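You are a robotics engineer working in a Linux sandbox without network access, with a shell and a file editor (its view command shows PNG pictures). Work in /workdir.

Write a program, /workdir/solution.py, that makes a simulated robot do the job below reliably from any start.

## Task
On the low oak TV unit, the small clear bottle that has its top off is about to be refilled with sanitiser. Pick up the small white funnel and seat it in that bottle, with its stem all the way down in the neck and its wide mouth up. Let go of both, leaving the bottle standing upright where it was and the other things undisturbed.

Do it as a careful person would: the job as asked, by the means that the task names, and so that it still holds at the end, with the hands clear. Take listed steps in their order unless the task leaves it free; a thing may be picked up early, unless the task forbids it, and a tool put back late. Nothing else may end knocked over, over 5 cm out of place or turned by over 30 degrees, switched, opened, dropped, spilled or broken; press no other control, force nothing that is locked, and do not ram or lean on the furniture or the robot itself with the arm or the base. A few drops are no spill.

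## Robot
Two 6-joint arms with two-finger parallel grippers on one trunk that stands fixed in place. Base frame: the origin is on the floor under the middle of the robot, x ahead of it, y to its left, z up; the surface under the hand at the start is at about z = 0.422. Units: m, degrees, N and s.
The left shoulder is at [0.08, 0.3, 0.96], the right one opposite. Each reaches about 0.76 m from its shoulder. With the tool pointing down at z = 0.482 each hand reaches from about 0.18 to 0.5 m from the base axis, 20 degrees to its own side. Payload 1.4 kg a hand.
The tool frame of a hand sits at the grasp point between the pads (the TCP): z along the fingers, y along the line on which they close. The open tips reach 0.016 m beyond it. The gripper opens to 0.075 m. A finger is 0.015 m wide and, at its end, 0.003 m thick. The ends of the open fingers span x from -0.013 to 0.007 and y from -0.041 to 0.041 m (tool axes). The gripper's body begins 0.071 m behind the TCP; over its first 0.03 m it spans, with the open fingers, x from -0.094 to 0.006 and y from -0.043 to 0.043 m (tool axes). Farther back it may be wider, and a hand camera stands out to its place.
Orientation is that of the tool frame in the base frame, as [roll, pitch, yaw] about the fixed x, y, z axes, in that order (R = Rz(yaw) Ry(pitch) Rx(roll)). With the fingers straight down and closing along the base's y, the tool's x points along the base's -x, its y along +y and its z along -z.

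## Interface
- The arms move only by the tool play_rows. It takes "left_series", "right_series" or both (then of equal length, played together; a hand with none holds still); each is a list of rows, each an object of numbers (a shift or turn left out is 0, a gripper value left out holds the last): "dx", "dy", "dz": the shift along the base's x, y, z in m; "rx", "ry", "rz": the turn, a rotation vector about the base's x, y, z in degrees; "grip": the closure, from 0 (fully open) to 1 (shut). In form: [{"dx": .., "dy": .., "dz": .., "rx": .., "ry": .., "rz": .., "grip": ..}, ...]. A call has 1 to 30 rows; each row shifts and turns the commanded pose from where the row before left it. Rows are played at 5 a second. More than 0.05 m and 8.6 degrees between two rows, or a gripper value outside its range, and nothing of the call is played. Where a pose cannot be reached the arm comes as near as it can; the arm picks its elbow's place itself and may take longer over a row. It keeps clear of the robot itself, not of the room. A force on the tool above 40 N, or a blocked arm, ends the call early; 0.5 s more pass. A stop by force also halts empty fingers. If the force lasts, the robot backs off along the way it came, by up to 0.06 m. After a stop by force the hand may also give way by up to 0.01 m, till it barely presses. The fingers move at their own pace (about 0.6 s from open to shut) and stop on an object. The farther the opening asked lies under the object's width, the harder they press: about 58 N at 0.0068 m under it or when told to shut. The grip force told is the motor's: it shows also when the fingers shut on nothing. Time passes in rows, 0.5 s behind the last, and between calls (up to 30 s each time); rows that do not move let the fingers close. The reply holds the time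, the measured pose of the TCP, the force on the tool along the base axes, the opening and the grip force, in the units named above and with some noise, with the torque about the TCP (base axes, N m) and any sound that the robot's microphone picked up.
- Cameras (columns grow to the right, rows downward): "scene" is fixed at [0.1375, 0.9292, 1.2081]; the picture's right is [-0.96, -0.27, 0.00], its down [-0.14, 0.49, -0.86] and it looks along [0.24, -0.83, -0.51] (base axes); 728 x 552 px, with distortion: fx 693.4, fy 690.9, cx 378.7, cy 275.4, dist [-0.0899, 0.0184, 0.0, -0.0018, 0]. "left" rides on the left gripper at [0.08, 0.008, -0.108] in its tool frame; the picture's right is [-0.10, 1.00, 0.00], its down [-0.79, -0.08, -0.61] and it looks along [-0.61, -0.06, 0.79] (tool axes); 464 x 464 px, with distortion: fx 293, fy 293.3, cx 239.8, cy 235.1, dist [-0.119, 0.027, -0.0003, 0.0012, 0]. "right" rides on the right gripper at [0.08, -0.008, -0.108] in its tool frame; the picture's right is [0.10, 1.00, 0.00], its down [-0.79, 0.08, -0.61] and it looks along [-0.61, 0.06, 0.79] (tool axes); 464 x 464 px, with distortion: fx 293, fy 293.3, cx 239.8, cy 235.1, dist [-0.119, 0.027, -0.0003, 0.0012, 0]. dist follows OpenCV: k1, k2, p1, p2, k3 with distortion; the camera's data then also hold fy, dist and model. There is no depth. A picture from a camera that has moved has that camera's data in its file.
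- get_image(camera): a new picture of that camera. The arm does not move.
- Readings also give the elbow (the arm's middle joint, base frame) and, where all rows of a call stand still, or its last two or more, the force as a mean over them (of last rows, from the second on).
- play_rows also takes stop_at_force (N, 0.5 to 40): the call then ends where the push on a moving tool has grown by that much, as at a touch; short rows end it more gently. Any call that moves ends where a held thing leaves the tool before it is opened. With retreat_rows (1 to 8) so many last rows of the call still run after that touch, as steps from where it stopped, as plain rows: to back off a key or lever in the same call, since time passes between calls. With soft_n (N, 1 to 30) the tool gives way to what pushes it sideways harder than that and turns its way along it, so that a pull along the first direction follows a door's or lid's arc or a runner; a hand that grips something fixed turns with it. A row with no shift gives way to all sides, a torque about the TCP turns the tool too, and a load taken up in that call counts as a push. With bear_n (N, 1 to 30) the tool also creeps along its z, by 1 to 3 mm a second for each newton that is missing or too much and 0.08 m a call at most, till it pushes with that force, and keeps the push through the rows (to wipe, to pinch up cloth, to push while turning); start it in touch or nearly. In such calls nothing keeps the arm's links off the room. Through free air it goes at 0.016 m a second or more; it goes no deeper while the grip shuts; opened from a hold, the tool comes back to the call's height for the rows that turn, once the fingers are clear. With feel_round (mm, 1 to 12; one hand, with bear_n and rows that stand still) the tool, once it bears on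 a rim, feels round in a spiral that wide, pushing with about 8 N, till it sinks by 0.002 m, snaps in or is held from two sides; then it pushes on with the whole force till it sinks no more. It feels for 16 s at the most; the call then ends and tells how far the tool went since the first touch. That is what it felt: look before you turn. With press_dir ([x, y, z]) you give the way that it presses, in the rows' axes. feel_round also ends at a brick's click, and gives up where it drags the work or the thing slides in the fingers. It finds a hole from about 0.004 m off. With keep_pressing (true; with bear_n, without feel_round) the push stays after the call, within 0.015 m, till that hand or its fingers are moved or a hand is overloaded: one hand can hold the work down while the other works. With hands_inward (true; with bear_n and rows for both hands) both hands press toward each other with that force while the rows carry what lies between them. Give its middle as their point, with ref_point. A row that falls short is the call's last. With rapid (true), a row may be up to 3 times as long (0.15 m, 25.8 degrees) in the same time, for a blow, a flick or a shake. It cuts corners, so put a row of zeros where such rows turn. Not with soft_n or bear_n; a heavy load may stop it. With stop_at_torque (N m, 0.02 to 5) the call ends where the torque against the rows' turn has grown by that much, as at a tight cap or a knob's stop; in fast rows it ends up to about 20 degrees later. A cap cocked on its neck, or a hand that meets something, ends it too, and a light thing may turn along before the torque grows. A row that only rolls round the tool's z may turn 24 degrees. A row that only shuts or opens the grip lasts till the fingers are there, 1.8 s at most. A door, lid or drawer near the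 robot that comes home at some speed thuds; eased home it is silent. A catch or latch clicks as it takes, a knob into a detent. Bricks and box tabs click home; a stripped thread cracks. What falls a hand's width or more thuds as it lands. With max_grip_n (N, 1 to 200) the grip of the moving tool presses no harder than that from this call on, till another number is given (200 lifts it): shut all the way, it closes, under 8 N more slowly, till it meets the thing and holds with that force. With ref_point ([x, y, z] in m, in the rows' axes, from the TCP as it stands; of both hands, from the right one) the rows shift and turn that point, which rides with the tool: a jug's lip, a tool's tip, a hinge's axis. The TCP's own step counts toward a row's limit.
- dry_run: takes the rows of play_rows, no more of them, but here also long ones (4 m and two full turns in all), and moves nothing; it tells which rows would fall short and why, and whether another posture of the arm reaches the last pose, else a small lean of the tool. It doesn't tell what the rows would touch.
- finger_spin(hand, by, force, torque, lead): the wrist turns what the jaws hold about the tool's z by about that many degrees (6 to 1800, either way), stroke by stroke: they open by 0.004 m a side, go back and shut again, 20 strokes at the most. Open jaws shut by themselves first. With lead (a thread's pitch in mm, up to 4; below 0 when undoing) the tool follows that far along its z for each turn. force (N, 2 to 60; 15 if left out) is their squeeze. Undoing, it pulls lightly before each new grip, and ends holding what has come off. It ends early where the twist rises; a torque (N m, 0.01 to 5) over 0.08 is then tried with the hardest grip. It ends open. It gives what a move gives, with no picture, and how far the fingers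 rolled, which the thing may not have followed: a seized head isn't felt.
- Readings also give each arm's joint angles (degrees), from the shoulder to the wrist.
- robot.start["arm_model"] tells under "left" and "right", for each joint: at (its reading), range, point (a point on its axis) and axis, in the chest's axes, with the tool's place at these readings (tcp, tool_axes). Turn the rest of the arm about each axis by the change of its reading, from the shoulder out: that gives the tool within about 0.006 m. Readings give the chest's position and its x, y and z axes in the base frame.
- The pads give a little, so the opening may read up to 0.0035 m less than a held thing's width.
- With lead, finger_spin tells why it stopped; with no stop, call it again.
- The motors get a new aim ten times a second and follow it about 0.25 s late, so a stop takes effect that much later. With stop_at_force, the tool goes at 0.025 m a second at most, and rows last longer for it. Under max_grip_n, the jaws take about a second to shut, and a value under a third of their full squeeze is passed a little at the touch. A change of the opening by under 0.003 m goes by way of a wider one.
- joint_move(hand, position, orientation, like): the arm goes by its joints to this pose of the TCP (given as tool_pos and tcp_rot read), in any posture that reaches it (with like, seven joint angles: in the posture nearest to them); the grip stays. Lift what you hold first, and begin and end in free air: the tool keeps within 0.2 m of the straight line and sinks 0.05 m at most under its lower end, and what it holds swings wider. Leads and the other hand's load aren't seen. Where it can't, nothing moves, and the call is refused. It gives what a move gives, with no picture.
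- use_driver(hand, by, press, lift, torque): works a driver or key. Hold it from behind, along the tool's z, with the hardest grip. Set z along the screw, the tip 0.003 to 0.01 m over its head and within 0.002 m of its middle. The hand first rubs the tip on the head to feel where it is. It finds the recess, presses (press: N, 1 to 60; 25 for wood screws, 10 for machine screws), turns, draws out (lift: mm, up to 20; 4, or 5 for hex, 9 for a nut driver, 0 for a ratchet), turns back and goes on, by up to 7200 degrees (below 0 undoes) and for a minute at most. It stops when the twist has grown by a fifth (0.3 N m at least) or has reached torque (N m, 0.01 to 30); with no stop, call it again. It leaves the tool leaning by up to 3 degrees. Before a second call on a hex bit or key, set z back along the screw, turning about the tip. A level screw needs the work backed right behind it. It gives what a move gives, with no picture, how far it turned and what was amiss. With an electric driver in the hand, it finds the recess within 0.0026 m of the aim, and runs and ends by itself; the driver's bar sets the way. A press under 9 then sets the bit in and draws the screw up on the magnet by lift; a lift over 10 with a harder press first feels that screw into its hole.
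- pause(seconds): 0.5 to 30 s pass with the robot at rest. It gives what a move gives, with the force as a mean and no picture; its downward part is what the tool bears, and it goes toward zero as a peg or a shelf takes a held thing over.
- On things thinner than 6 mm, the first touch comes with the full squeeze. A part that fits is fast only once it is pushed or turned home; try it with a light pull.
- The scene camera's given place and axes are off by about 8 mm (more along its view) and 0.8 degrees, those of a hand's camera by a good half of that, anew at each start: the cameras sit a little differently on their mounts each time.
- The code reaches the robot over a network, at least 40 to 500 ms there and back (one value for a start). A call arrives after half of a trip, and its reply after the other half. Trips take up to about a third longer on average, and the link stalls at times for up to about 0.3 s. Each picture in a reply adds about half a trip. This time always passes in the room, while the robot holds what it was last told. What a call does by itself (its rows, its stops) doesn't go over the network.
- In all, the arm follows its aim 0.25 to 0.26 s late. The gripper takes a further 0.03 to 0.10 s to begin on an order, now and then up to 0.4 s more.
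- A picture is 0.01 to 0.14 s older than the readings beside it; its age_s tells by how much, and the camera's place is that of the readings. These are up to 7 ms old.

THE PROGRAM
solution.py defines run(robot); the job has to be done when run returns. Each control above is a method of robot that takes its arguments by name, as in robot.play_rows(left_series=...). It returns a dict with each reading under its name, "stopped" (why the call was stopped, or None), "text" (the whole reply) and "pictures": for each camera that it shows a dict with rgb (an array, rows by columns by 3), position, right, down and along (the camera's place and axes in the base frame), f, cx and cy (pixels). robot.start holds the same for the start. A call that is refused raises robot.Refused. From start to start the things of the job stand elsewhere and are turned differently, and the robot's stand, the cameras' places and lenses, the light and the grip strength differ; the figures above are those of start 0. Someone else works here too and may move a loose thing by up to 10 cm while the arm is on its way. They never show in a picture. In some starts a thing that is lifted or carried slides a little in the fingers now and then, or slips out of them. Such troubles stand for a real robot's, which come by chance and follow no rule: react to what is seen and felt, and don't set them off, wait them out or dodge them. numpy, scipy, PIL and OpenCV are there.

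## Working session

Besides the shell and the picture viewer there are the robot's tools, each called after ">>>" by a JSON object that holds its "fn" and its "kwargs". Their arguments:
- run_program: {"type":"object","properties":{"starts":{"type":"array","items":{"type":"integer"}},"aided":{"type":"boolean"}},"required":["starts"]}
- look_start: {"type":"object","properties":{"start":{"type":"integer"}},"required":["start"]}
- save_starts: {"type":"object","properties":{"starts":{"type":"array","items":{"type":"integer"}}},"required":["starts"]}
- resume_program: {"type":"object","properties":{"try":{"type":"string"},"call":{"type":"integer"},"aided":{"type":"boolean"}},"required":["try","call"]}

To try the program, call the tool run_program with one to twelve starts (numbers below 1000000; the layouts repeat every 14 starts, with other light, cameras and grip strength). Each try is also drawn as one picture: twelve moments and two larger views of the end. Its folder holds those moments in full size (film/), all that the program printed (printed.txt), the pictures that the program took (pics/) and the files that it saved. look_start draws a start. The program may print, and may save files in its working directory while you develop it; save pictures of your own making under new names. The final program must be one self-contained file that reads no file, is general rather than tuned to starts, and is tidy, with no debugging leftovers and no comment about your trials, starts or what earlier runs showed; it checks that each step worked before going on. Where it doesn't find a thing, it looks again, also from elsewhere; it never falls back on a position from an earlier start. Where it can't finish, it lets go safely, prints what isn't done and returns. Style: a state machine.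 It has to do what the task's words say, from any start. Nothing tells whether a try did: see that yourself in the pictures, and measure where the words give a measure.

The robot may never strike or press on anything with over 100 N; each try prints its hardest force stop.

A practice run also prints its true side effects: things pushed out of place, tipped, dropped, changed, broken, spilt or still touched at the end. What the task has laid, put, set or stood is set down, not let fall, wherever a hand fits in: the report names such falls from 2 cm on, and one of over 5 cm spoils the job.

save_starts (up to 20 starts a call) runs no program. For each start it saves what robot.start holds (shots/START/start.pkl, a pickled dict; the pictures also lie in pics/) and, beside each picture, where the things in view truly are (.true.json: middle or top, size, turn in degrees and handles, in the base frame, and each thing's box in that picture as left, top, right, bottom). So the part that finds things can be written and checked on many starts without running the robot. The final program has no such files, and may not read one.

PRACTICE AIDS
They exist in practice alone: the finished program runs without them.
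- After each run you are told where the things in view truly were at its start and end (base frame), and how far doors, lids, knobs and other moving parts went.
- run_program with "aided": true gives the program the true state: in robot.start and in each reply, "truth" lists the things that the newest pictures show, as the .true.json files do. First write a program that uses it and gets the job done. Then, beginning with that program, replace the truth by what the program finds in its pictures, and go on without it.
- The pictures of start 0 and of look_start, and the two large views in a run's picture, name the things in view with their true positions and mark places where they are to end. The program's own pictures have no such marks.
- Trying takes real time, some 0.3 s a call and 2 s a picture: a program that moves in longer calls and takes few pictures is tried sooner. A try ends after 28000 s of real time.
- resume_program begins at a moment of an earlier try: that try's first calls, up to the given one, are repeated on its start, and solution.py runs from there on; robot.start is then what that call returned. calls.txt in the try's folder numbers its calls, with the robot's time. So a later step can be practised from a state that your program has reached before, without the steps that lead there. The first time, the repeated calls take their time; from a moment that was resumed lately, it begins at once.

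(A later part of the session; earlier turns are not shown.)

```bash
cd /workdir; cat src/g_job.py
```

```text
# ---------------------------------------------------------------- the job

# Where each hand looks over the table from, as (x, y, z, heading, tilt); it waits at the first.
LOOKOUTS = {
    "left": [(0.31, 0.33, 0.80, -35, 0), (0.42, 0.10, 0.78, -20, 5), (0.33, 0.02, 0.78, 0, -8)],
    "right": [(0.28, -0.30, 0.80, 40, 0), (0.36, -0.10, 0.78, 25, 0), (0.46, -0.02, 0.78, 20, 10)],
}
FAINT, SURE, PLAIN = 0.35, 0.55, 0.8  # shares of a fitted outline that the picture shows
FULL_DEPTH = FUNNEL_HEIGHT - SEAT  # of a seated funnel's tip in the neck
HOVER = 0.008  # how far over the neck the stem's tip is centred
AIM_OFF = (0.0, 0.0, 0.0015, -0.0015, 0.0)  # tried in turn, away from the camera, whose distances are least sure
MOST_STATES = 90


def lookout(arm, number):
    *pos, heading, tilt = LOOKOUTS[arm.name][number]
    return np.array(pos), Rotation.from_euler("yz", [180 - tilt, heading], degrees=True).as_matrix()


def track(view, shape, expected, rivals=(), hidden_by=None):
    """A thing's pose, about where it is expected or else at a rival guess, and the share of edges that agree."""
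    steps = np.arange(-0.009, 0.0091, 0.001)
    shifts = lattice(steps, steps, [0.0]) @ frame_along(unit(expected.pos - view.pos)).T

    def fits_from(guess):
        scores = match(view, shape, guess, shifts, on_wood=False, hidden_by=hidden_by)
        return [fit(view, shape, Pose(guess.pos + shift, guess.axis), 0.008, 5.0, hidden_by, reaches)
                for shift in (0 * UP, shifts[scores.argmax()]) for reaches in (WIDE_SEARCH, NARROW_SEARCH)]

    fits = fits_from(expected)
    if max(agree for _, agree in fits) < PLAIN:
        fits += [(pose, agree - 0.06) for guess in rivals for pose, agree in fits_from(guess)]
    pose, agree = max(fits, key=lambda f: f[1])
    trace("track", view=view, shape=shape, pose=pose, agree=agree, expected=expected)
    return pose, agree


def swung(funnel, pivot):
    """Poses that the funnel may have swung to round a pivot."""
    steps = np.radians(np.arange(-56, 57, 14))
    swings = turn(lattice(steps, steps, [0.0]) @ frame_along(funnel.axis).T)
    return [Pose(pivot + swing @ (funnel.pos - pivot), swing @ funnel.axis) for swing in swings]


def track_funnel(view, expected, rivals=()):
    """The funnel's pose, if it is about where it is expected or at a rival guess; else None."""
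    pose, agree = track(view, FUNNEL, expected, rivals)
    return pose if agree > SURE else None


def track_bottle(view, top, hidden_by):
    """The pose of the upright bottle with its top about there, or None. Its clear neck is easily misjudged."""
    rivals = [Pose(top + UP * rise, UP) for rise in (-0.012, -0.006, 0.006, 0.012)]
    pose, agree = track(view, BOTTLE, Pose(top, UP), rivals, hidden_by)
    return pose if agree > SURE else None


def search(view, shape, expected, span, hidden_by=None):
    """Fits of a thing on the table within the span of where it is expected, the best first."""
    area = (expected.pos[:2] - span, expected.pos[:2] + span)
    fits = []
    for yaw in [0] if abs(expected.axis[2]) > 0.9 else [-0.25, 0, 0.25]:
        for rise in (-0.012, 0, 0.012):
            stance = Pose(UP * (expected.pos[2] + rise), turn(UP * yaw) @ expected.axis)
            guesses = scan(view, shape, [stance], area, least=0.1, on_wood=False)[:2]
            fits += [fit(view, shape, guess, hidden_by=hidden_by) for _, guess in guesses]
    fits.sort(key=lambda f: -f[1])
    trace("find_near", view=view, shape=shape, pose=fits and fits[0][0], agree=fits[0][1] if fits else 0, expected=expected)
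    return fits


def find_funnel(view, expected):
    return next((pose for pose, agree in search(view, FUNNEL, expected, 0.05) if agree > SURE), None)


def find_bottle(view, expected, hidden_by):
    for pose, _ in search(view, BOTTLE, Pose(expected.pos, UP), 0.045, hidden_by)[:3]:
        bottle = track_bottle(view, pose.pos, hidden_by)
        if bottle and (cap_pinkness(view, bottle) or 0) < PINK:
            return bottle
    return None


def level_by_bottles(arm, view):
    """Square a hand's axes and its view by the small bottles in the picture."""
    guesses = [pose for _, pose in scan(view, BOTTLE, [BOTTLE_STANDING])[:3]]
    fits = [fit(view, BOTTLE, guess, reaches=(3, 2, 1.5, 1.5)) for guess in guesses]
    axes = [pose.axis for pose, agree in fits if agree > 0.5 and degrees_between(pose.axis, UP) < 9]
    arm.level(view, unit(sum(axes, 0.5 * UP)))


def settled(funnel):
    """The funnel in the nearest of the ways in which it can rest on the table."""
    x, y, z = funnel.axis
    stance = STANDING if z > 0.8 else UPSIDE_DOWN if z < -0.5 else lying(np.arctan2(y, x))
    return Pose(funnel.pos * LEVEL + stance.pos, stance.axis)


def is_seated(funnel, bottle):
    offset = funnel.pos - bottle.pos
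    beside = length(offset - funnel.axis * (offset @ funnel.axis))
    return offset @ bottle.axis < SEAT + 0.006 and beside < 0.008 and degrees_between(funnel.axis, bottle.axis) < 15


class Job:
    """The state machine. Each state is a method that gives the next state."""

    def __init__(self, robot):
        self.robot = robot
        self.arms = [Arm(robot, "left"), Arm(robot, "right")]
        self.arm = self.arms[0]  # the one at work
        self.room = None
        self.leg = None
        self.funnel = None  # its pose as the working hand saw it before gripping it
        self.held = None  # its pose in the tool frame while it is gripped
        self.gripped_at = None  # the tool's pose when it gripped
        self.doubted = None  # where the funnel was mapped when the hand last found it elsewhere
        self.dead_ends = 0  # times that no plan was found since the funnel was last lifted
        self.failures = []  # legs that went wrong
        self.mouth = None  # where the bottle's mouth was before the stem touched it
        self.missed_entries = 0
        self.range_error = 0.0  # how much too far off the camera takes the neck to be, compared with the stem
        self.outcome = "Not done: the funnel is not seated in the bottle."

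    def run(self):
        state = self.survey
        for count in range(MOST_STATES + 3):
            trace("state", name=state.__name__, job=self)
            try:
                state = state() if count < MOST_STATES else self.give_up()
            except Stopped:
                trace("stopped", why=_tb.format_exc()[-200:])
                state = self.rethink
            if state is None:
                break
        print(self.outcome)

    # ------------------------------------------------------------ moves

    def travel(self, arm, pos, rot):
        """Go up, across and down, as low as the things on the table allow."""
        if not arm.aim_known:
            arm.settle_aim()
        near = length(pos - arm.pos) < 0.05 and Rotation.from_matrix(rot @ arm.rot.T).magnitude() < 0.3
        if near and arm.move(pos, rot):
            return
        options = []
        for height in (0.61, 0.66, 0.72, 0.78):
            start, end = (at_height(p, max(p[2], height)) for p in (arm.pos, pos))
            rise, can_rise = arm.line(start, arm.rot)
            sink, can_sink = arm.line(pos, rot, (end, rot))
            across = np.linspace(rise[-1], sink[0], 20)
            gap = self.room.clearance(*arm.balls(across, OPEN_GAP, self.held)).min() if self.room else height - 0.78
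            options.append((can_rise and can_sink, min(gap, 0.035) - 0.04 * height, np.vstack([rise, across, sink])))
        arm.follow(max(options, key=lambda option: option[:2])[2], 0.08 if self.held else 0.12)

    def stand_off(self, pos, rot):
        self.travel(self.arm, pos + STAND_OFF * way_out(rot), rot)

    def park(self, arm):
        self.travel(arm, *lookout(arm, 0))

    def bring(self, hold, target, offset):
        """Move straight till the hold is at the target plus the offset, unless that takes a large turn."""
        arm = self.arm
        fix = turn_onto(arm.rot @ hold.axis, target.axis)
        rot = turn(fix) @ arm.rot
        return length(fix) < np.radians(12) and arm.move(target.pos + offset - rot @ hold.pos, rot)

    def back_off(self):
        arm = self.arm
        arm.shift(0.035 * UP if self.held else -0.022 * arm.rot @ FINGER_LINE)
        arm.shift(0.06 * way_out(arm.rot))

    def let_go(self):
        self.held = None
        self.arm.set_fingers(self.leg.grip.opening if self.leg else OPEN_GAP)
        self.back_off()
        self.arm.set_fingers(OPEN_GAP)

    # ------------------------------------------------------------ sights

    def see_held(self, view):
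        """Measure anew how the funnel sits in the fingers. A faint outline can only confirm the last measure."""
        expected = self.arm.from_tool(self.held)
        funnel, agree = track(view, FUNNEL, expected, swung(expected, self.arm.pos))
        if agree > SURE:
            self.held = self.arm.to_tool(funnel)
            return funnel
        return expected if agree > FAINT and length(funnel.pos - expected.pos) < 0.004 else None

    def see_neck(self, memory=0.0):
        """Measure funnel and bottle in one picture, keeping a share of the bottle's last distance.

        Tells whether both were found.
        """
        view, before = self.arm.look(), self.room.bottle
        funnel = self.see_held(view)
        bottle = funnel and track_bottle(view, before.pos, funnel)
        if bottle:
            change = self.sight() * ((bottle.pos - before.pos) @ self.sight())
            self.room.bottle = Pose(bottle.pos - memory * change, bottle.axis)
        trace("neck", depth=round(self.depth() * 1000, 1), miss=-self.from_stem(self.neck()), tilt=round(self.tilt(), 1))
        return bool(bottle)

    def note_funnel(self, view, funnel):
        """Keep the funnel's pose, and square the hand's axes by the way it rests on the table."""
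        if on_table(funnel):
            funnel = self.arm.level(view, funnel.axis, settled(funnel).axis)(funnel)
            self.arm.table_error = (funnel.pos - settled(funnel).pos)[2]
        self.funnel, self.room.funnel = funnel, settled(funnel) if on_table(funnel) else funnel

    def sight(self):
        return unit(self.room.bottle.pos - self.arm.pos - self.arm.rot @ self.arm.camera_pos)

    def neck(self):
        """The middle of the bottle's mouth."""
        return self.room.bottle.pos - self.range_error * self.sight()

    def depth(self):
        """How far the held funnel's tip is below the top of the neck."""
        funnel = self.arm.from_tool(self.held)
        return (self.neck() - funnel.pos + FUNNEL_HEIGHT * funnel.axis) @ self.room.bottle.axis

    def tilt(self):
        return degrees_between(self.arm.rot @ self.held.axis, self.room.bottle.axis)

    def stem(self, rise=None):
        """A point on the held funnel's stem in the tool frame: so far over its tip, else the nearest to the neck."""
        return self.held.pos - self.held.axis * (FUNNEL_HEIGHT - (max(self.depth(), 0) if rise is None else rise))

    def from_stem(self, point, rise=None):
        """The way from that point of the stem to another."""
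        return point - self.arm.pos - self.arm.rot @ self.stem(rise)

    def stem_is_inside(self):
        return self.depth() > 0.003 and length(self.from_stem(self.neck()) * LEVEL) < 0.006

    # ------------------------------------------------------------ states

    def survey(self):
        """Look over the table from both hands and the fixed camera."""
        arms = sorted(self.arms, key=lambda arm: arm is not self.arm)
        views = []
        for number in range(2 + min(self.dead_ends, 1)):
            for arm in arms:
                self.travel(arm, *lookout(arm, number))
                views.append(arm.look())
                level_by_bottles(arm, views[-1])
                if number:
                    self.park(arm)
        views.append(View(self.robot.get_image(camera="scene")["pictures"]["scene"]))
        self.room = Room(views)
        for arm in arms:  # after a dead end, hope for more reach till a closer look tells
            arm.table_error = 0.008 * self.dead_ends - 0.005
        trace("room", room=self.room, views=views)
        return self.choose

    def choose(self):
        """Plan the next leg: which hand, which grip, and where to."""
        room = self.room
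        missing = [name for name, thing in (("funnel", room.funnel), ("open bottle", room.bottle), ("wall", room.wall))
                   if not thing]
        holding = (self.arm, self.leg.grip._replace(hold=self.held)) if self.held else ()
        leg = None if missing else plan(room, self.arms, self.failures, *holding)
        trace("plan", leg=leg)
        if not leg:
            why = f"the {missing[0]} was not found" if missing else "no hand can take it there"
            self.outcome = f"Not done: the funnel is not seated in the bottle, as {why}."
            self.dead_ends += 1
            return self.give_up if self.dead_ends > 3 else self.put_back if self.held else self.survey
        self.leg = leg
        if leg.arm is not self.arm:
            self.park(self.arm)
            self.arm = leg.arm
        return self.carry if self.held else self.approach

    def approach(self):
        """Bring the open hand near the funnel and find it from there."""
        arm, room = self.arm, self.room
        mapped = room.funnel
        self.stand_off(*best_pose(room, arm, self.leg.grip, mapped))
        view = arm.look()
        funnel = find_funnel(view, mapped)
        if not funnel:
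            return self.survey
        self.note_funnel(view, funnel)
        confirmed = self.doubted is not None and length(mapped.pos - self.doubted) < 0.015
        if length((room.funnel.pos - mapped.pos) * LEVEL) > 0.025 and not confirmed:
            self.doubted = mapped.pos
            return self.survey
        room.shift(room.funnel.pos - mapped.pos)
        return self.reach

    def reach(self):
        """Bring the fingers round the funnel, looking on the way."""
        arm, room = self.arm, self.room
        leg = plan(room, self.arms, self.failures, arm)
        trace("plan", leg=leg)
        if not leg:
            return self.choose
        self.leg = leg
        pos, rot = best_pose(room, arm, leg.grip, room.funnel)
        self.stand_off(pos, rot)
        arm.set_fingers(leg.grip.opening)
        for offset in (STAND_OFF * way_out(rot), 0.05 * way_out(rot), -0.022 * rot @ FINGER_LINE, 0 * UP):
            moved = self.bring(leg.grip.hold, self.funnel, offset)
            view = arm.look()
            funnel = moved and track_funnel(view, self.funnel)
            if not funnel:
                return self.recover if moved else self.rethink
            self.note_funnel(view, funnel)
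        return self.grip

    def grip(self):
        """Centre the fingers on the funnel, close them lightly, lift it and see that it comes along."""
        arm, hold = self.arm, self.leg.grip.hold
        for _ in range(4):
            miss = arm.to_tool(self.funnel).pos - hold.pos
            trace("grip", miss=miss)
            if np.all(np.abs(miss) < [0.0025, 0.0012, 0.003]):
                break
            if abs(miss[2]) > 0.003:
                arm.shift(arm.rot @ miss, hold.pos, 0.02)
            arm.trim(hold.pos, self.funnel.pos, arm.rot[:, :2], 0.0008)
            self.funnel = track_funnel(arm.look(), self.funnel) or self.funnel
        if length(arm.to_tool(self.funnel).pos - hold.pos) > 0.008:
            return self.rethink
        self.held, self.gripped_at = arm.to_tool(self.funnel), (arm.pos, arm.rot)
        arm.shut()
        trace("shut", gap=arm.gap)
        if not arm.holds_something():
            return self.rethink
        arm.shift(UP * 0.02)
        if not (arm.holds_something() and self.see_held(arm.look())):
            arm.move(*self.gripped_at)
            self.held = None
            return self.rethink
        self.dead_ends = 0
        return self.carry if degrees_between(self.held.axis, hold.axis) < 12 else self.choose

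    def carry(self):
        """Take the funnel to just before its target, and look at both from there."""
        arm, room = self.arm, self.room
        target = self.leg.target if on_table(self.leg.target) else seated_in(room.bottle)
        goal = best_pose(room, arm, self.leg.grip._replace(hold=self.held), target)
        if goal is None:
            return self.choose
        self.stand_off(*goal)
        view = arm.look()
        funnel = self.see_held(view)
        if not funnel:
            return self.put_back if arm.holds_something() else self.recover
        if on_table(target):
            level_by_bottles(arm, view)
            return self.set_down
        bottle = find_bottle(view, room.bottle, funnel)
        if not bottle and arm.shift(-0.03 * way_out(arm.rot)):
            view = arm.look()
            bottle = find_bottle(view, room.bottle, self.see_held(view) or funnel)
        if not bottle:
            return self.put_back
        bottle = arm.level(view, bottle.axis)(bottle)
        elsewhere = length((bottle.pos - room.bottle.pos) * LEVEL) > 0.025
        room.bottle, self.range_error = bottle, 0.0
        return self.choose if elsewhere else self.align

    def align(self):
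        """Hold the funnel upright, a finger's width over the neck."""
        for depth in (-0.03, -0.014, -0.014, -0.014):
            if not (self.bring(self.held, seated_in(self.room.bottle), UP * (FULL_DEPTH - depth)) and self.see_neck()):
                return self.recover
            if depth > -0.02 and self.tilt() < 3:
                break
        return self.enter

    def enter(self):
        """Steer the stem's tip into the neck, a few millimetres for each picture.

        The shoulder sticks the most, so the tip is first put on the arc along which the shoulder lowers it.
        """
        arm, pushed_from = self.arm, []
        self.mouth = self.neck()
        for step in range(25):
            tip, height = self.stem(0), -self.depth()
            way = unit(arm.levers(arm.joints, tip)[0][1])
            across = frame_along(way)[:, :2]
            aside = unit(self.sight() * LEVEL) * AIM_OFF[self.missed_entries % len(AIM_OFF)]
            miss = self.from_stem(self.neck() + aside - 0.0003 * unit(way * LEVEL), 0)
            off = length(miss @ across)
            trace("enter", miss=miss @ across, height=round(height * 1000, 1))
            if height > 0.0015:
                self.mouth = self.neck()
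                if off > 0.0035:
                    arm.shift(miss + way * HOVER / way[2], tip, 0.02)
                elif off > 0.0008 + 0.00003 * step:
                    arm.creep(tip, 0.7 * miss, across, height - np.clip(height, HOVER - 0.003, HOVER + 0.001))
                else:
                    arm.creep(tip, 0.7 * miss, across, 0.004)
            elif off < 0.003 and len(pushed_from) < 4:
                arm.creep(tip, 0 * UP, across, 0.003)
                pushed_from.append(height)
            else:
                break
            if not self.see_neck(memory=0.5) or self.tilt() > 7:
                break
            if self.stem_is_inside():
                return self.insert
        if len(pushed_from) > 2:
            # The tip has stood on the rim, which tells the neck's true distance.
            steepness = self.sight() @ self.room.bottle.axis
            self.range_error -= np.median(pushed_from[1:]) * steepness / (steepness ** 2 + 0.1)
            self.range_error = np.clip(self.range_error, -0.0035, 0.0035)
            trace("range", error=round(self.range_error * 1000, 1))
        return self.withdraw

    def insert(self):
        """Lower the stem down the neck, seeing at each step that it is inside, and let go at the bottom."""
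        arm, last = self.arm, FULL_DEPTH - 0.0015
        for depth in (0.013, last, last, last):
            by = self.from_stem(self.mouth) * LEVEL - UP * (depth - self.depth())
            if not (arm.shift(by, self.stem(), 0.015) and self.see_neck(memory=0.5) and self.stem_is_inside()):
                break
            if self.depth() > last - 0.002 and length((self.neck() - self.mouth) * LEVEL) < 0.004:
                self.let_go()
                return self.check
            arm.trim(self.stem(), self.mouth, np.eye(3)[:, :2], 0.0018)
        return self.withdraw

    def withdraw(self):
        """Lift the stem clear of the neck, to aim again."""
        self.missed_entries += 1
        self.arm.shift(UP * max(0.011 + self.depth(), 0.003), self.stem())
        self.room.bottle = Pose(self.room.bottle.pos - (self.room.bottle.axis - UP) * BOTTLE_HEIGHT, UP)
        if self.missed_entries % len(AIM_OFF) == 0:
            return self.rethink
        if not self.see_neck():
            return self.recover
        return self.enter if self.tilt() < 4 else self.align

    def set_down(self):
        """Put the funnel on the table, for a new grip or for the other hand."""
        for height in (0.03, 0.008):
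            offset = UP * (self.arm.table_error + height)
            if not (self.bring(self.held, self.leg.target, offset) and self.see_held(self.arm.look())):
                return self.put_back if self.arm.holds_something() else self.recover
        self.bring(self.held, self.leg.target, UP * (self.arm.table_error - 0.001))
        self.let_go()
        return self.survey

    def put_back(self):
        """Put the funnel down where it was picked up, to look again with empty hands."""
        pos, rot = self.gripped_at
        self.stand_off(pos, rot)
        for offset in (0.02 * UP, 0 * UP):
            self.arm.move(pos + offset, rot)
        self.let_go()
        return self.survey

    def check(self):
        """See, from up to three places, that the funnel sits deep and upright in the standing bottle."""
        arm, room = self.arm, self.room
        room.funnel = None
        for _ in range(3):
            view = arm.look()
            bottle = find_bottle(view, room.bottle, seated_in(room.bottle))
            funnel = bottle and track_funnel(view, seated_in(bottle), swung(seated_in(bottle), bottle.pos))
            trace("check", funnel=funnel, bottle=bottle)
            if funnel and is_seated(funnel, bottle) and degrees_between(bottle.axis, UP) < 8:
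                return self.finish
            room.funnel = funnel or room.funnel
            arm.shift(-0.01 * way_out(arm.rot))
        return self.choose if room.funnel else self.survey

    def rethink(self):
        """Count a failure against this hand and grip, so that the next plan prefers others."""
        self.failures += [self.leg] if self.leg else []
        return self.recover

    def recover(self):
        """Get clear after a stop or a failed step, and go on with or without the funnel."""
        if self.held and self.arm.holds_something():
            self.back_off()
            return self.choose
        at_neck = self.held and length(self.from_stem(self.neck())) < 0.03
        self.let_go()
        return self.check if at_neck else self.survey

    def finish(self):
        self.outcome = "Done: the funnel is seated in the bottle."
        self.park(self.arm)

    def give_up(self):
        if self.held:
            self.put_back()
        self.park(self.arm)


def run(robot):
    Job(robot).run()
```

```bash
cd /workdir; cat src/a_head.py src/f_plan.py src/e_room.py
```

```text
"""Seat the small white funnel in the open clear bottle on the TV unit.

The funnel is gripped across its rim. Funnel, bottle and fingers are located by
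fitting their outlines to the pictures, and the last centimetres of each move
are steered by what the hand's own camera sees. Lengths are in metres.
"""
from collections import namedtuple

import cv2
import numpy as np
from scipy.spatial.transform import Rotation

UP = np.array([0.0, 0.0, 1.0])
LEVEL = np.array([1.0, 1.0, 0.0])
TABLE_Z = 0.422
TABLE_DEPTH = 0.37  # from its front edge to the wall
TABLE_AREA = ((0.20, -0.42), (0.80, 0.40))  # the part of the room that is searched
FUNNEL_HEIGHT, FUNNEL_RADIUS = 0.0475, 0.024
BOTTLE_HEIGHT = 0.091
SEAT = 0.0255  # height of a seated funnel's rim over the neck
OPEN_GAP = 0.075

Pose = namedtuple("Pose", "pos axis")  # middle of a round thing's mouth, and the way it faces


# ---------------------------------------------------------------- geometry

def unit(v):
    return v / np.maximum(np.linalg.norm(v, axis=-1, keepdims=True), 1e-12)


def length(v):
    return np.linalg.norm(v, axis=-1)


def dot(a, b):
    return np.sum(a * b, axis=-1)


def turn(vector):
    return Rotation.from_rotvec(vector).as_matrix()


def turn_onto(a, b):
    """The smallest rotation vector that takes direction a to direction b."""
    cross = np.cross(a, b)
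    return unit(cross) * np.arctan2(length(cross), a @ b)


def degrees_between(a, b):
    return np.degrees(length(turn_onto(a, b)))


def bearing(angle):
    return np.stack([np.cos(angle), np.sin(angle), np.zeros_like(angle)], -1)


def frame_along(axis):
    """Axes whose z is the given one and whose y is level."""
    y = np.cross(UP, axis)
    y = unit(y) if length(y) > 1e-6 else np.array([0.0, 1.0, 0.0])
    return np.column_stack([np.cross(y, axis), y, axis])


def at_height(pos, z):
    return pos * LEVEL + UP * z


def lattice(*axes):
    return np.stack(np.meshgrid(*axes, indexing="ij"), -1).reshape(-1, len(axes))


def along_lines(corners, count):
    """Evenly spread points on a chain of lines, and the chain's direction at each."""
    corners = np.asarray(corners, float)
    sides = np.diff(corners, axis=0)
    shares = (np.arange(count) + 0.5) / count
    points = corners[:-1, None] + sides[:, None] * shares[:, None]
    return points.reshape(-1, corners.shape[1]), np.repeat(unit(sides), count, axis=0)


# ---------------------------------------------------------------- grips and plans

SPINS = np.radians(np.arange(0, 360, 4.0))
STAND_OFF = 0.085  # from a place of work to where the hand first looks at it
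FINGERTIP = np.array([0.001, 0.0, 0.016])  # midway between the two, in the tool frame
FINGER_LINE = unit(np.array([0.3, 0.0, 0.95]))  # the way the fingers point, in the tool frame
WALL_SLOPE = np.radians(27)  # of the funnel's wall near the rim, from its axis
STOP_COST = 10  # what putting the funnel down on the way weighs against awkward poses
FAILURE_COST = 6  # and what a grip weighs that has just failed

# A way to hold the funnel: its pose in the tool frame, the fingers' opening round it, and what speaks against it.
Grip = namedtuple("Grip", "hold opening cost")
Leg = namedtuple("Leg", "arm grip target")  # an arm grips the funnel so and takes it there


def across_rim(slant, depth, cost):
    """Both fingers outside the rim, so far beyond it and leaning so far from the funnel's axis."""
    return Grip(Pose(FINGERTIP - depth * FINGER_LINE, np.array([-np.sin(slant), 0.0, -np.cos(slant)])), 0.061, cost)


def on_wall(slant, side, askew=0.0):
    """One finger in the mouth and one outside, leaning so far along the wall and so far across it.

    Fingers that are askew must bite deeper, since the funnel slides back as they turn it square.
    """
    down_wall, outward = np.array([np.sin(slant), 0.0, np.cos(slant)]), np.array([0.0, side, 0.0])
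    sine, cosine = np.sin(WALL_SLOPE + askew), np.cos(WALL_SLOPE + askew)
    wedge = 0.02 * askew
    rim = FINGERTIP - (0.011 + 0.008 * np.sin(askew)) * FINGER_LINE - outward * wedge / 2
    hold = Pose(rim - FUNNEL_RADIUS * (cosine * outward - sine * down_wall), -cosine * down_wall - sine * outward)
    return Grip(hold, 0.022 + wedge, 3 + 4 * (slant - 0.3) ** 2 + 8 * askew)


def on_stem(slant):
    """Both fingertips on the stem."""
    axis = np.array([-np.sin(slant), 0.0, -np.cos(slant)])
    return Grip(Pose(FINGERTIP - 0.0045 * FINGER_LINE + 0.035 * axis, axis), 0.019, 4)


GRIPS = ([across_rim(slant, 0.014, 0) for slant in np.radians(np.arange(10, 62, 4))]
         + [across_rim(slant, 0.008, 1.5) for slant in np.radians(np.arange(-30, 135, 6))]
         + [on_wall(slant, side) for slant in np.radians(np.arange(-12, 50, 10)) for side in (1, -1)]
         + [on_wall(slant, side, askew) for slant, side, askew in lattice([0.1, 0.5], [1, -1], [0.35, 0.6, 0.85, 1.1])]
         + [on_stem(slant) for slant in np.radians(np.arange(100, 285, 12))])


def can_seat(hold):
    """Whether a hold leaves the stem free and is firm enough to steer it."""
    return (hold.pos - FINGERTIP) @ hold.axis < 0.022 and abs(hold.axis[1]) < 0.68


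def seated_in(bottle):
    return Pose(bottle.pos + bottle.axis * SEAT, bottle.axis)


def on_table(funnel):
    return funnel.pos[2] < TABLE_Z + BOTTLE_HEIGHT - 0.015


def way_out(rot):
    """The direction in which the hand leaves a place: between straight up and straight back."""
    return unit(UP - rot[..., 2])


def tool_poses(room, arm, grips, target, spins=SPINS):
    """For each grip, the tool's poses round the axis of a funnel at the target, and how awkward each is."""
    frames = np.array([frame_along(grip.hold.axis).T for grip in grips])
    rots = frame_along(target.axis) @ turn(spins[:, None] * UP) @ frames[:, None]
    pos = target.pos - np.einsum("gsij,gj->gsi", rots, [grip.hold.pos for grip in grips])
    openings = np.array([[grip.opening] for grip in grips])
    upward = rots[..., 2, :]
    fingers = (upward * [1, 0, 1]) @ FINGER_FRAME.T - np.abs(upward[..., 1:2]) * (FINGER_FRAME[:, 1] + openings[..., None] / 2)
    body = upward @ HAND_BALLS[:, :3].T - HAND_BALLS[:, 3] - 0.008
    over_table = pos[..., 2] + np.minimum(fingers.min(axis=-1), body.min(axis=-1)) - TABLE_Z
    camera_rise = np.degrees(np.arcsin(unit(pos + rots @ arm.camera_pos - target.pos)[..., 2]))
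    able = (over_table > 0) & (upward[..., 2] < -0.3)
    if not on_table(target):
        able &= (camera_rise > -5) & (camera_rise < 55) & np.array([[can_seat(grip.hold)] for grip in grips])
    joints, spare = arm.solve(pos[able] + UP * arm.table_error * on_table(target), rots[able])
    back_joints, back_spare = arm.solve(pos[able] + STAND_OFF * way_out(rots[able]), rots[able])
    reached = arm.can_take(joints, spare, True) & arm.can_take(back_joints, back_spare, True)
    able[able] = reached
    costs = np.full(able.shape, np.inf)
    if able.any():
        joints, spare, rise = joints[reached], spare[reached], camera_rise[able]
        gap = np.minimum(room.clearance(*arm.balls(joints, openings[np.nonzero(able)[0], 0]), on_table(target)),
                         room.clearance(*arm.balls(back_joints[reached], OPEN_GAP)) + 0.005)
        shoulder_left = np.degrees(arm.limits[1, 1] - joints[:, 1])
        wants = [(0.035 - spare) / 0.015, (0.05 - gap) / 0.016, (0.012 - over_table[able]) / 0.005,
                 (0.02 - gap) / 0.003 * on_table(target),
                 (11 - shoulder_left) / 4.5, 4.5 - shoulder_left, np.abs(joints[:, 4]) / 0.8, np.abs(joints[:, 5]) / 2,
                 (15 - rise) / 15, (rise - 30) / 20 * (not on_table(target))]
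        costs[able] = np.where(gap > 0.008, np.sum(np.maximum(wants, 0) ** 2, axis=0), np.inf)
    return pos, rots, costs


def best_pose(room, arm, grip, target):
    """The least awkward tool pose for the target, or None."""
    pos, rots, costs = (values[0] for values in tool_poses(room, arm, [grip], target))
    return (pos[costs.argmin()], rots[costs.argmin()]) if np.isfinite(costs.min()) else None


def resting_places(room):
    """Ways to put the funnel down on the table, clear of the things and of the front edge."""
    away, wall = room.wall
    along = np.cross(UP, away)
    things = np.array([post.top for post in room.posts] + [room.bottle.pos]) * LEVEL
    spots = lattice(wall - TABLE_DEPTH + np.array([0.07, 0.105, 0.14]),
                    np.arange((things @ along).min() + 0.04, (things @ along).max() + 0.02, 0.035)) @ [away, along]
    spots = spots[length(spots[:, None] - things).min(axis=1) > 0.07]
    stances = [STANDING] + [lying(angle) for angle in np.arange(12) * np.pi / 6]
    return [Pose(spot + stance.pos + 0.02 * stance.axis * LEVEL, stance.axis) for spot in spots for stance in stances]


def tipped(place):
    """The funnel on its rim, turned up just so far that it will roll over into the lying pose."""
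    dip = np.radians(18)
    return Pose(at_height(place.pos, TABLE_Z + FUNNEL_RADIUS * np.cos(dip)),
                unit(place.axis * LEVEL) * np.cos(dip) - UP * np.sin(dip))


def distrust(arm, grip, failures):
    """What the legs that have failed say against a grip."""
    return sum(FAILURE_COST * np.exp(-(degrees_between(grip.hold.axis, leg.grip.hold.axis) / 15) ** 2)
               for leg in failures if leg.arm is arm and leg.grip.opening == grip.opening)


def plan(room, arms, failures, first_arm=None, holding=None):
    """The first leg of the easiest way to the bottle, with stops on the table where no grip serves both ends."""
    options = [(arm, grip) for arm in arms for grip in GRIPS]
    dislike = np.array([grip.cost + distrust(arm, grip, failures) for arm, grip in options])

    def costs(target):
        return np.concatenate([tool_poses(room, arm, GRIPS, target, SPINS[::2])[2].min(axis=1) for arm in arms])

    if holding:
        firsts, at_start = [(first_arm, holding)], np.zeros(1)
    else:
        firsts = options
        at_start = dislike + costs(room.funnel) + [0 if first_arm in (arm, None) else np.inf for arm, _ in options]
    if at_start.min() == np.inf:
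        return None

    def first_leg(target, at_target):
        if not holding:
            return at_start + at_target
        doubt = 0 if on_table(target) else distrust(first_arm, holding, failures)
        return at_start + doubt + tool_poses(room, first_arm, [holding], target)[2].min()

    targets = [seated_in(room.bottle)]
    table = [costs(targets[0])]
    if first_leg(targets[0], table[0]).min() > STOP_COST + at_start.min() + table[0].min() + 2:
        targets += resting_places(room)
        table += [costs(target) for target in targets[1:]]
    table = np.array(table)
    legs = (dislike + table[:, None] + table).min(axis=-1) + STOP_COST
    rest = np.r_[0, np.full(len(targets) - 1, np.inf)]
    for _ in range(3):
        rest = np.minimum(rest, (legs + rest).min(axis=1))
    ends = list(zip(targets, table, rest))
    if not can_seat(holding.hold) if holding else room.funnel.axis[2] < 0:
        ends += [(tipped(place), costs(tipped(place)), cost) for place, _, cost in ends if place.axis[2] < 0.8]
    total = np.array([first_leg(target, at_target) + cost for target, at_target, cost in ends])
    end, option = np.unravel_index(total.argmin(), total.shape)
    trace("cost", total=round(total.min(), 1), rest=round(ends[end][2], 1))
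    return Leg(*firsts[option], ends[end][0]) if np.isfinite(total.min()) else None


# ---------------------------------------------------------------- the room

Sighting = namedtuple("Sighting", "kind score pose first_pos pink")
Post = namedtuple("Post", "top radius")  # an upright cylinder that is to be kept clear of

STANCES = [STANDING, UPSIDE_DOWN] + [lying(angle) for angle in np.arange(24) * np.pi / 12]
PINK = 0.033  # a bottle whose top is pinker than this has its cap on


def sightings(view):
    found = {"funnel": scan(view, FUNNEL, STANCES), "bottle": scan(view, BOTTLE, [BOTTLE_STANDING]),
             "pump": scan_pump(view)}
    return [Sighting(kind, score, pose, pose.pos, cap_pinkness(view, pose))
            for kind in found for score, pose in found[kind][:5]]


def turned_with(view, pos, turns):
    """Where a place that the view shows lies at its height, if the camera is truly turned so."""
    rays = (pos - view.pos) @ np.swapaxes(turns, -1, -2)
    return view.pos + rays * (pos - view.pos)[..., 2:] / rays[..., 2:]


def alike(a, b):
    return a.kind == b.kind and a.pose.axis @ b.pose.axis > 0.85


def register(views):
    """Turn each view till what it shows falls on what the others show, since no camera is quite true."""
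    vectors = lattice(*[np.radians(np.arange(-7, 7.1, 0.7))] * 3)
    turns = turn(vectors)
    seen = [sightings(view) for view in views]
    fixes = [np.eye(3)] * len(views)
    for spread in (0.04, 0.025, 0.016, 0.016):
        for i, view in enumerate(views):
            scores = -60 * dot(vectors, vectors) * length(view.pos - np.r_[np.mean(TABLE_AREA, axis=0), TABLE_Z]) ** 2
            for s in seen[i]:
                places = turned_with(view, s.first_pos, turns)
                for others in seen[:i] + seen[i + 1:]:
                    votes = [(o.score - 0.5) * np.exp(-(length(places - o.pose.pos) / spread) ** 2)
                             for o in others if alike(s, o)]
                    scores += (s.score - 0.5) * np.max(votes + [0 * scores], axis=0)
            fixes[i] = turns[scores.argmax()]
            seen[i] = [s._replace(pose=Pose(turned_with(view, s.first_pos, fixes[i]), s.pose.axis)) for s in seen[i]]
    for view, fix in zip(views, fixes):
        view.axes = fix @ view.axes
    return sum(seen, [])


class Room:
    """What stands on the table, put together from several pictures."""

    def __init__(self, views):
        groups = self._group(register(views))
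        drift = np.median([s.pose.pos - s.first_pos for group in groups for s in group] or [0 * UP], axis=0)
        for view in views:
            view.pos = view.pos - drift
        self.wall = find_wall(views)
        self.funnel, self.bottle, self.posts = None, None, []
        taken = []
        for group in groups:
            kind, axis = group[0].kind, unit(np.sum([s.pose.axis for s in group], axis=0))
            pos = np.mean([s.pose.pos for s in group], axis=0) - drift
            if any(length((pos - other) * LEVEL) < 0.028 for other in taken):
                continue
            taken.append(pos)
            if kind == "pump":
                self.posts += [Post(at_height(pos, TABLE_Z + 0.2), 0.045), Post(at_height(pos, TABLE_Z + 0.25), 0.035)]
            elif kind == "funnel":
                self.funnel = self.funnel or Pose(at_height(pos, group[0].pose.pos[2]), axis)
            elif not self.bottle and np.median([s.pink for s in group if s.pink is not None] or [1]) < PINK:
                self.bottle = Pose(pos, UP)
            else:
                self.posts.append(Post(pos + UP * 0.033, 0.018))

    @staticmethod
    def _group(seen):
        """Sightings of one thing from different sides, the surest things first."""
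        groups = []
        for s in sorted(seen, key=lambda s: -s.score):
            for group in groups:
                if alike(s, group[0]) and length(s.pose.pos - group[0].pose.pos) < 0.022:
                    group.append(s)
                    break
            else:
                groups.append([s])
        sure = [group for group in groups if len(group) > 1 and group[0].score > 0.62]
        return sorted(sure, key=lambda group: -sum(s.score - 0.5 for s in group))

    def shift(self, by):
        by = by * LEVEL
        self.posts = [Post(top + by, radius) for top, radius in self.posts]
        self.bottle = self.bottle and Pose(self.bottle.pos + by, self.bottle.axis)
        self.wall = self.wall and (self.wall[0], self.wall[1] + self.wall[0] @ by)

    def clearance(self, centres, radii, spare_bottle=True):
        """The least gap between each set of balls and the wall, the trunk and the things."""
        x, z = centres[..., 0], centres[..., 2]
        gaps = [np.maximum(x - 0.14, np.abs(z - 0.86) - 0.07), length(centres * LEVEL) - 0.11]
        if self.wall:
            gaps.append(self.wall[1] - centres @ self.wall[0])
        for top, radius in self.posts + ([Post(self.bottle.pos, 0.016)] if spare_bottle and self.bottle else []):
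            beside, above = length((centres - top) * LEVEL) - radius, z - top[2]
            gaps.append(np.hypot(np.maximum(beside, 0), np.maximum(above, 0)))
        return (np.min(gaps, axis=0) - radii).min(axis=-1)
```

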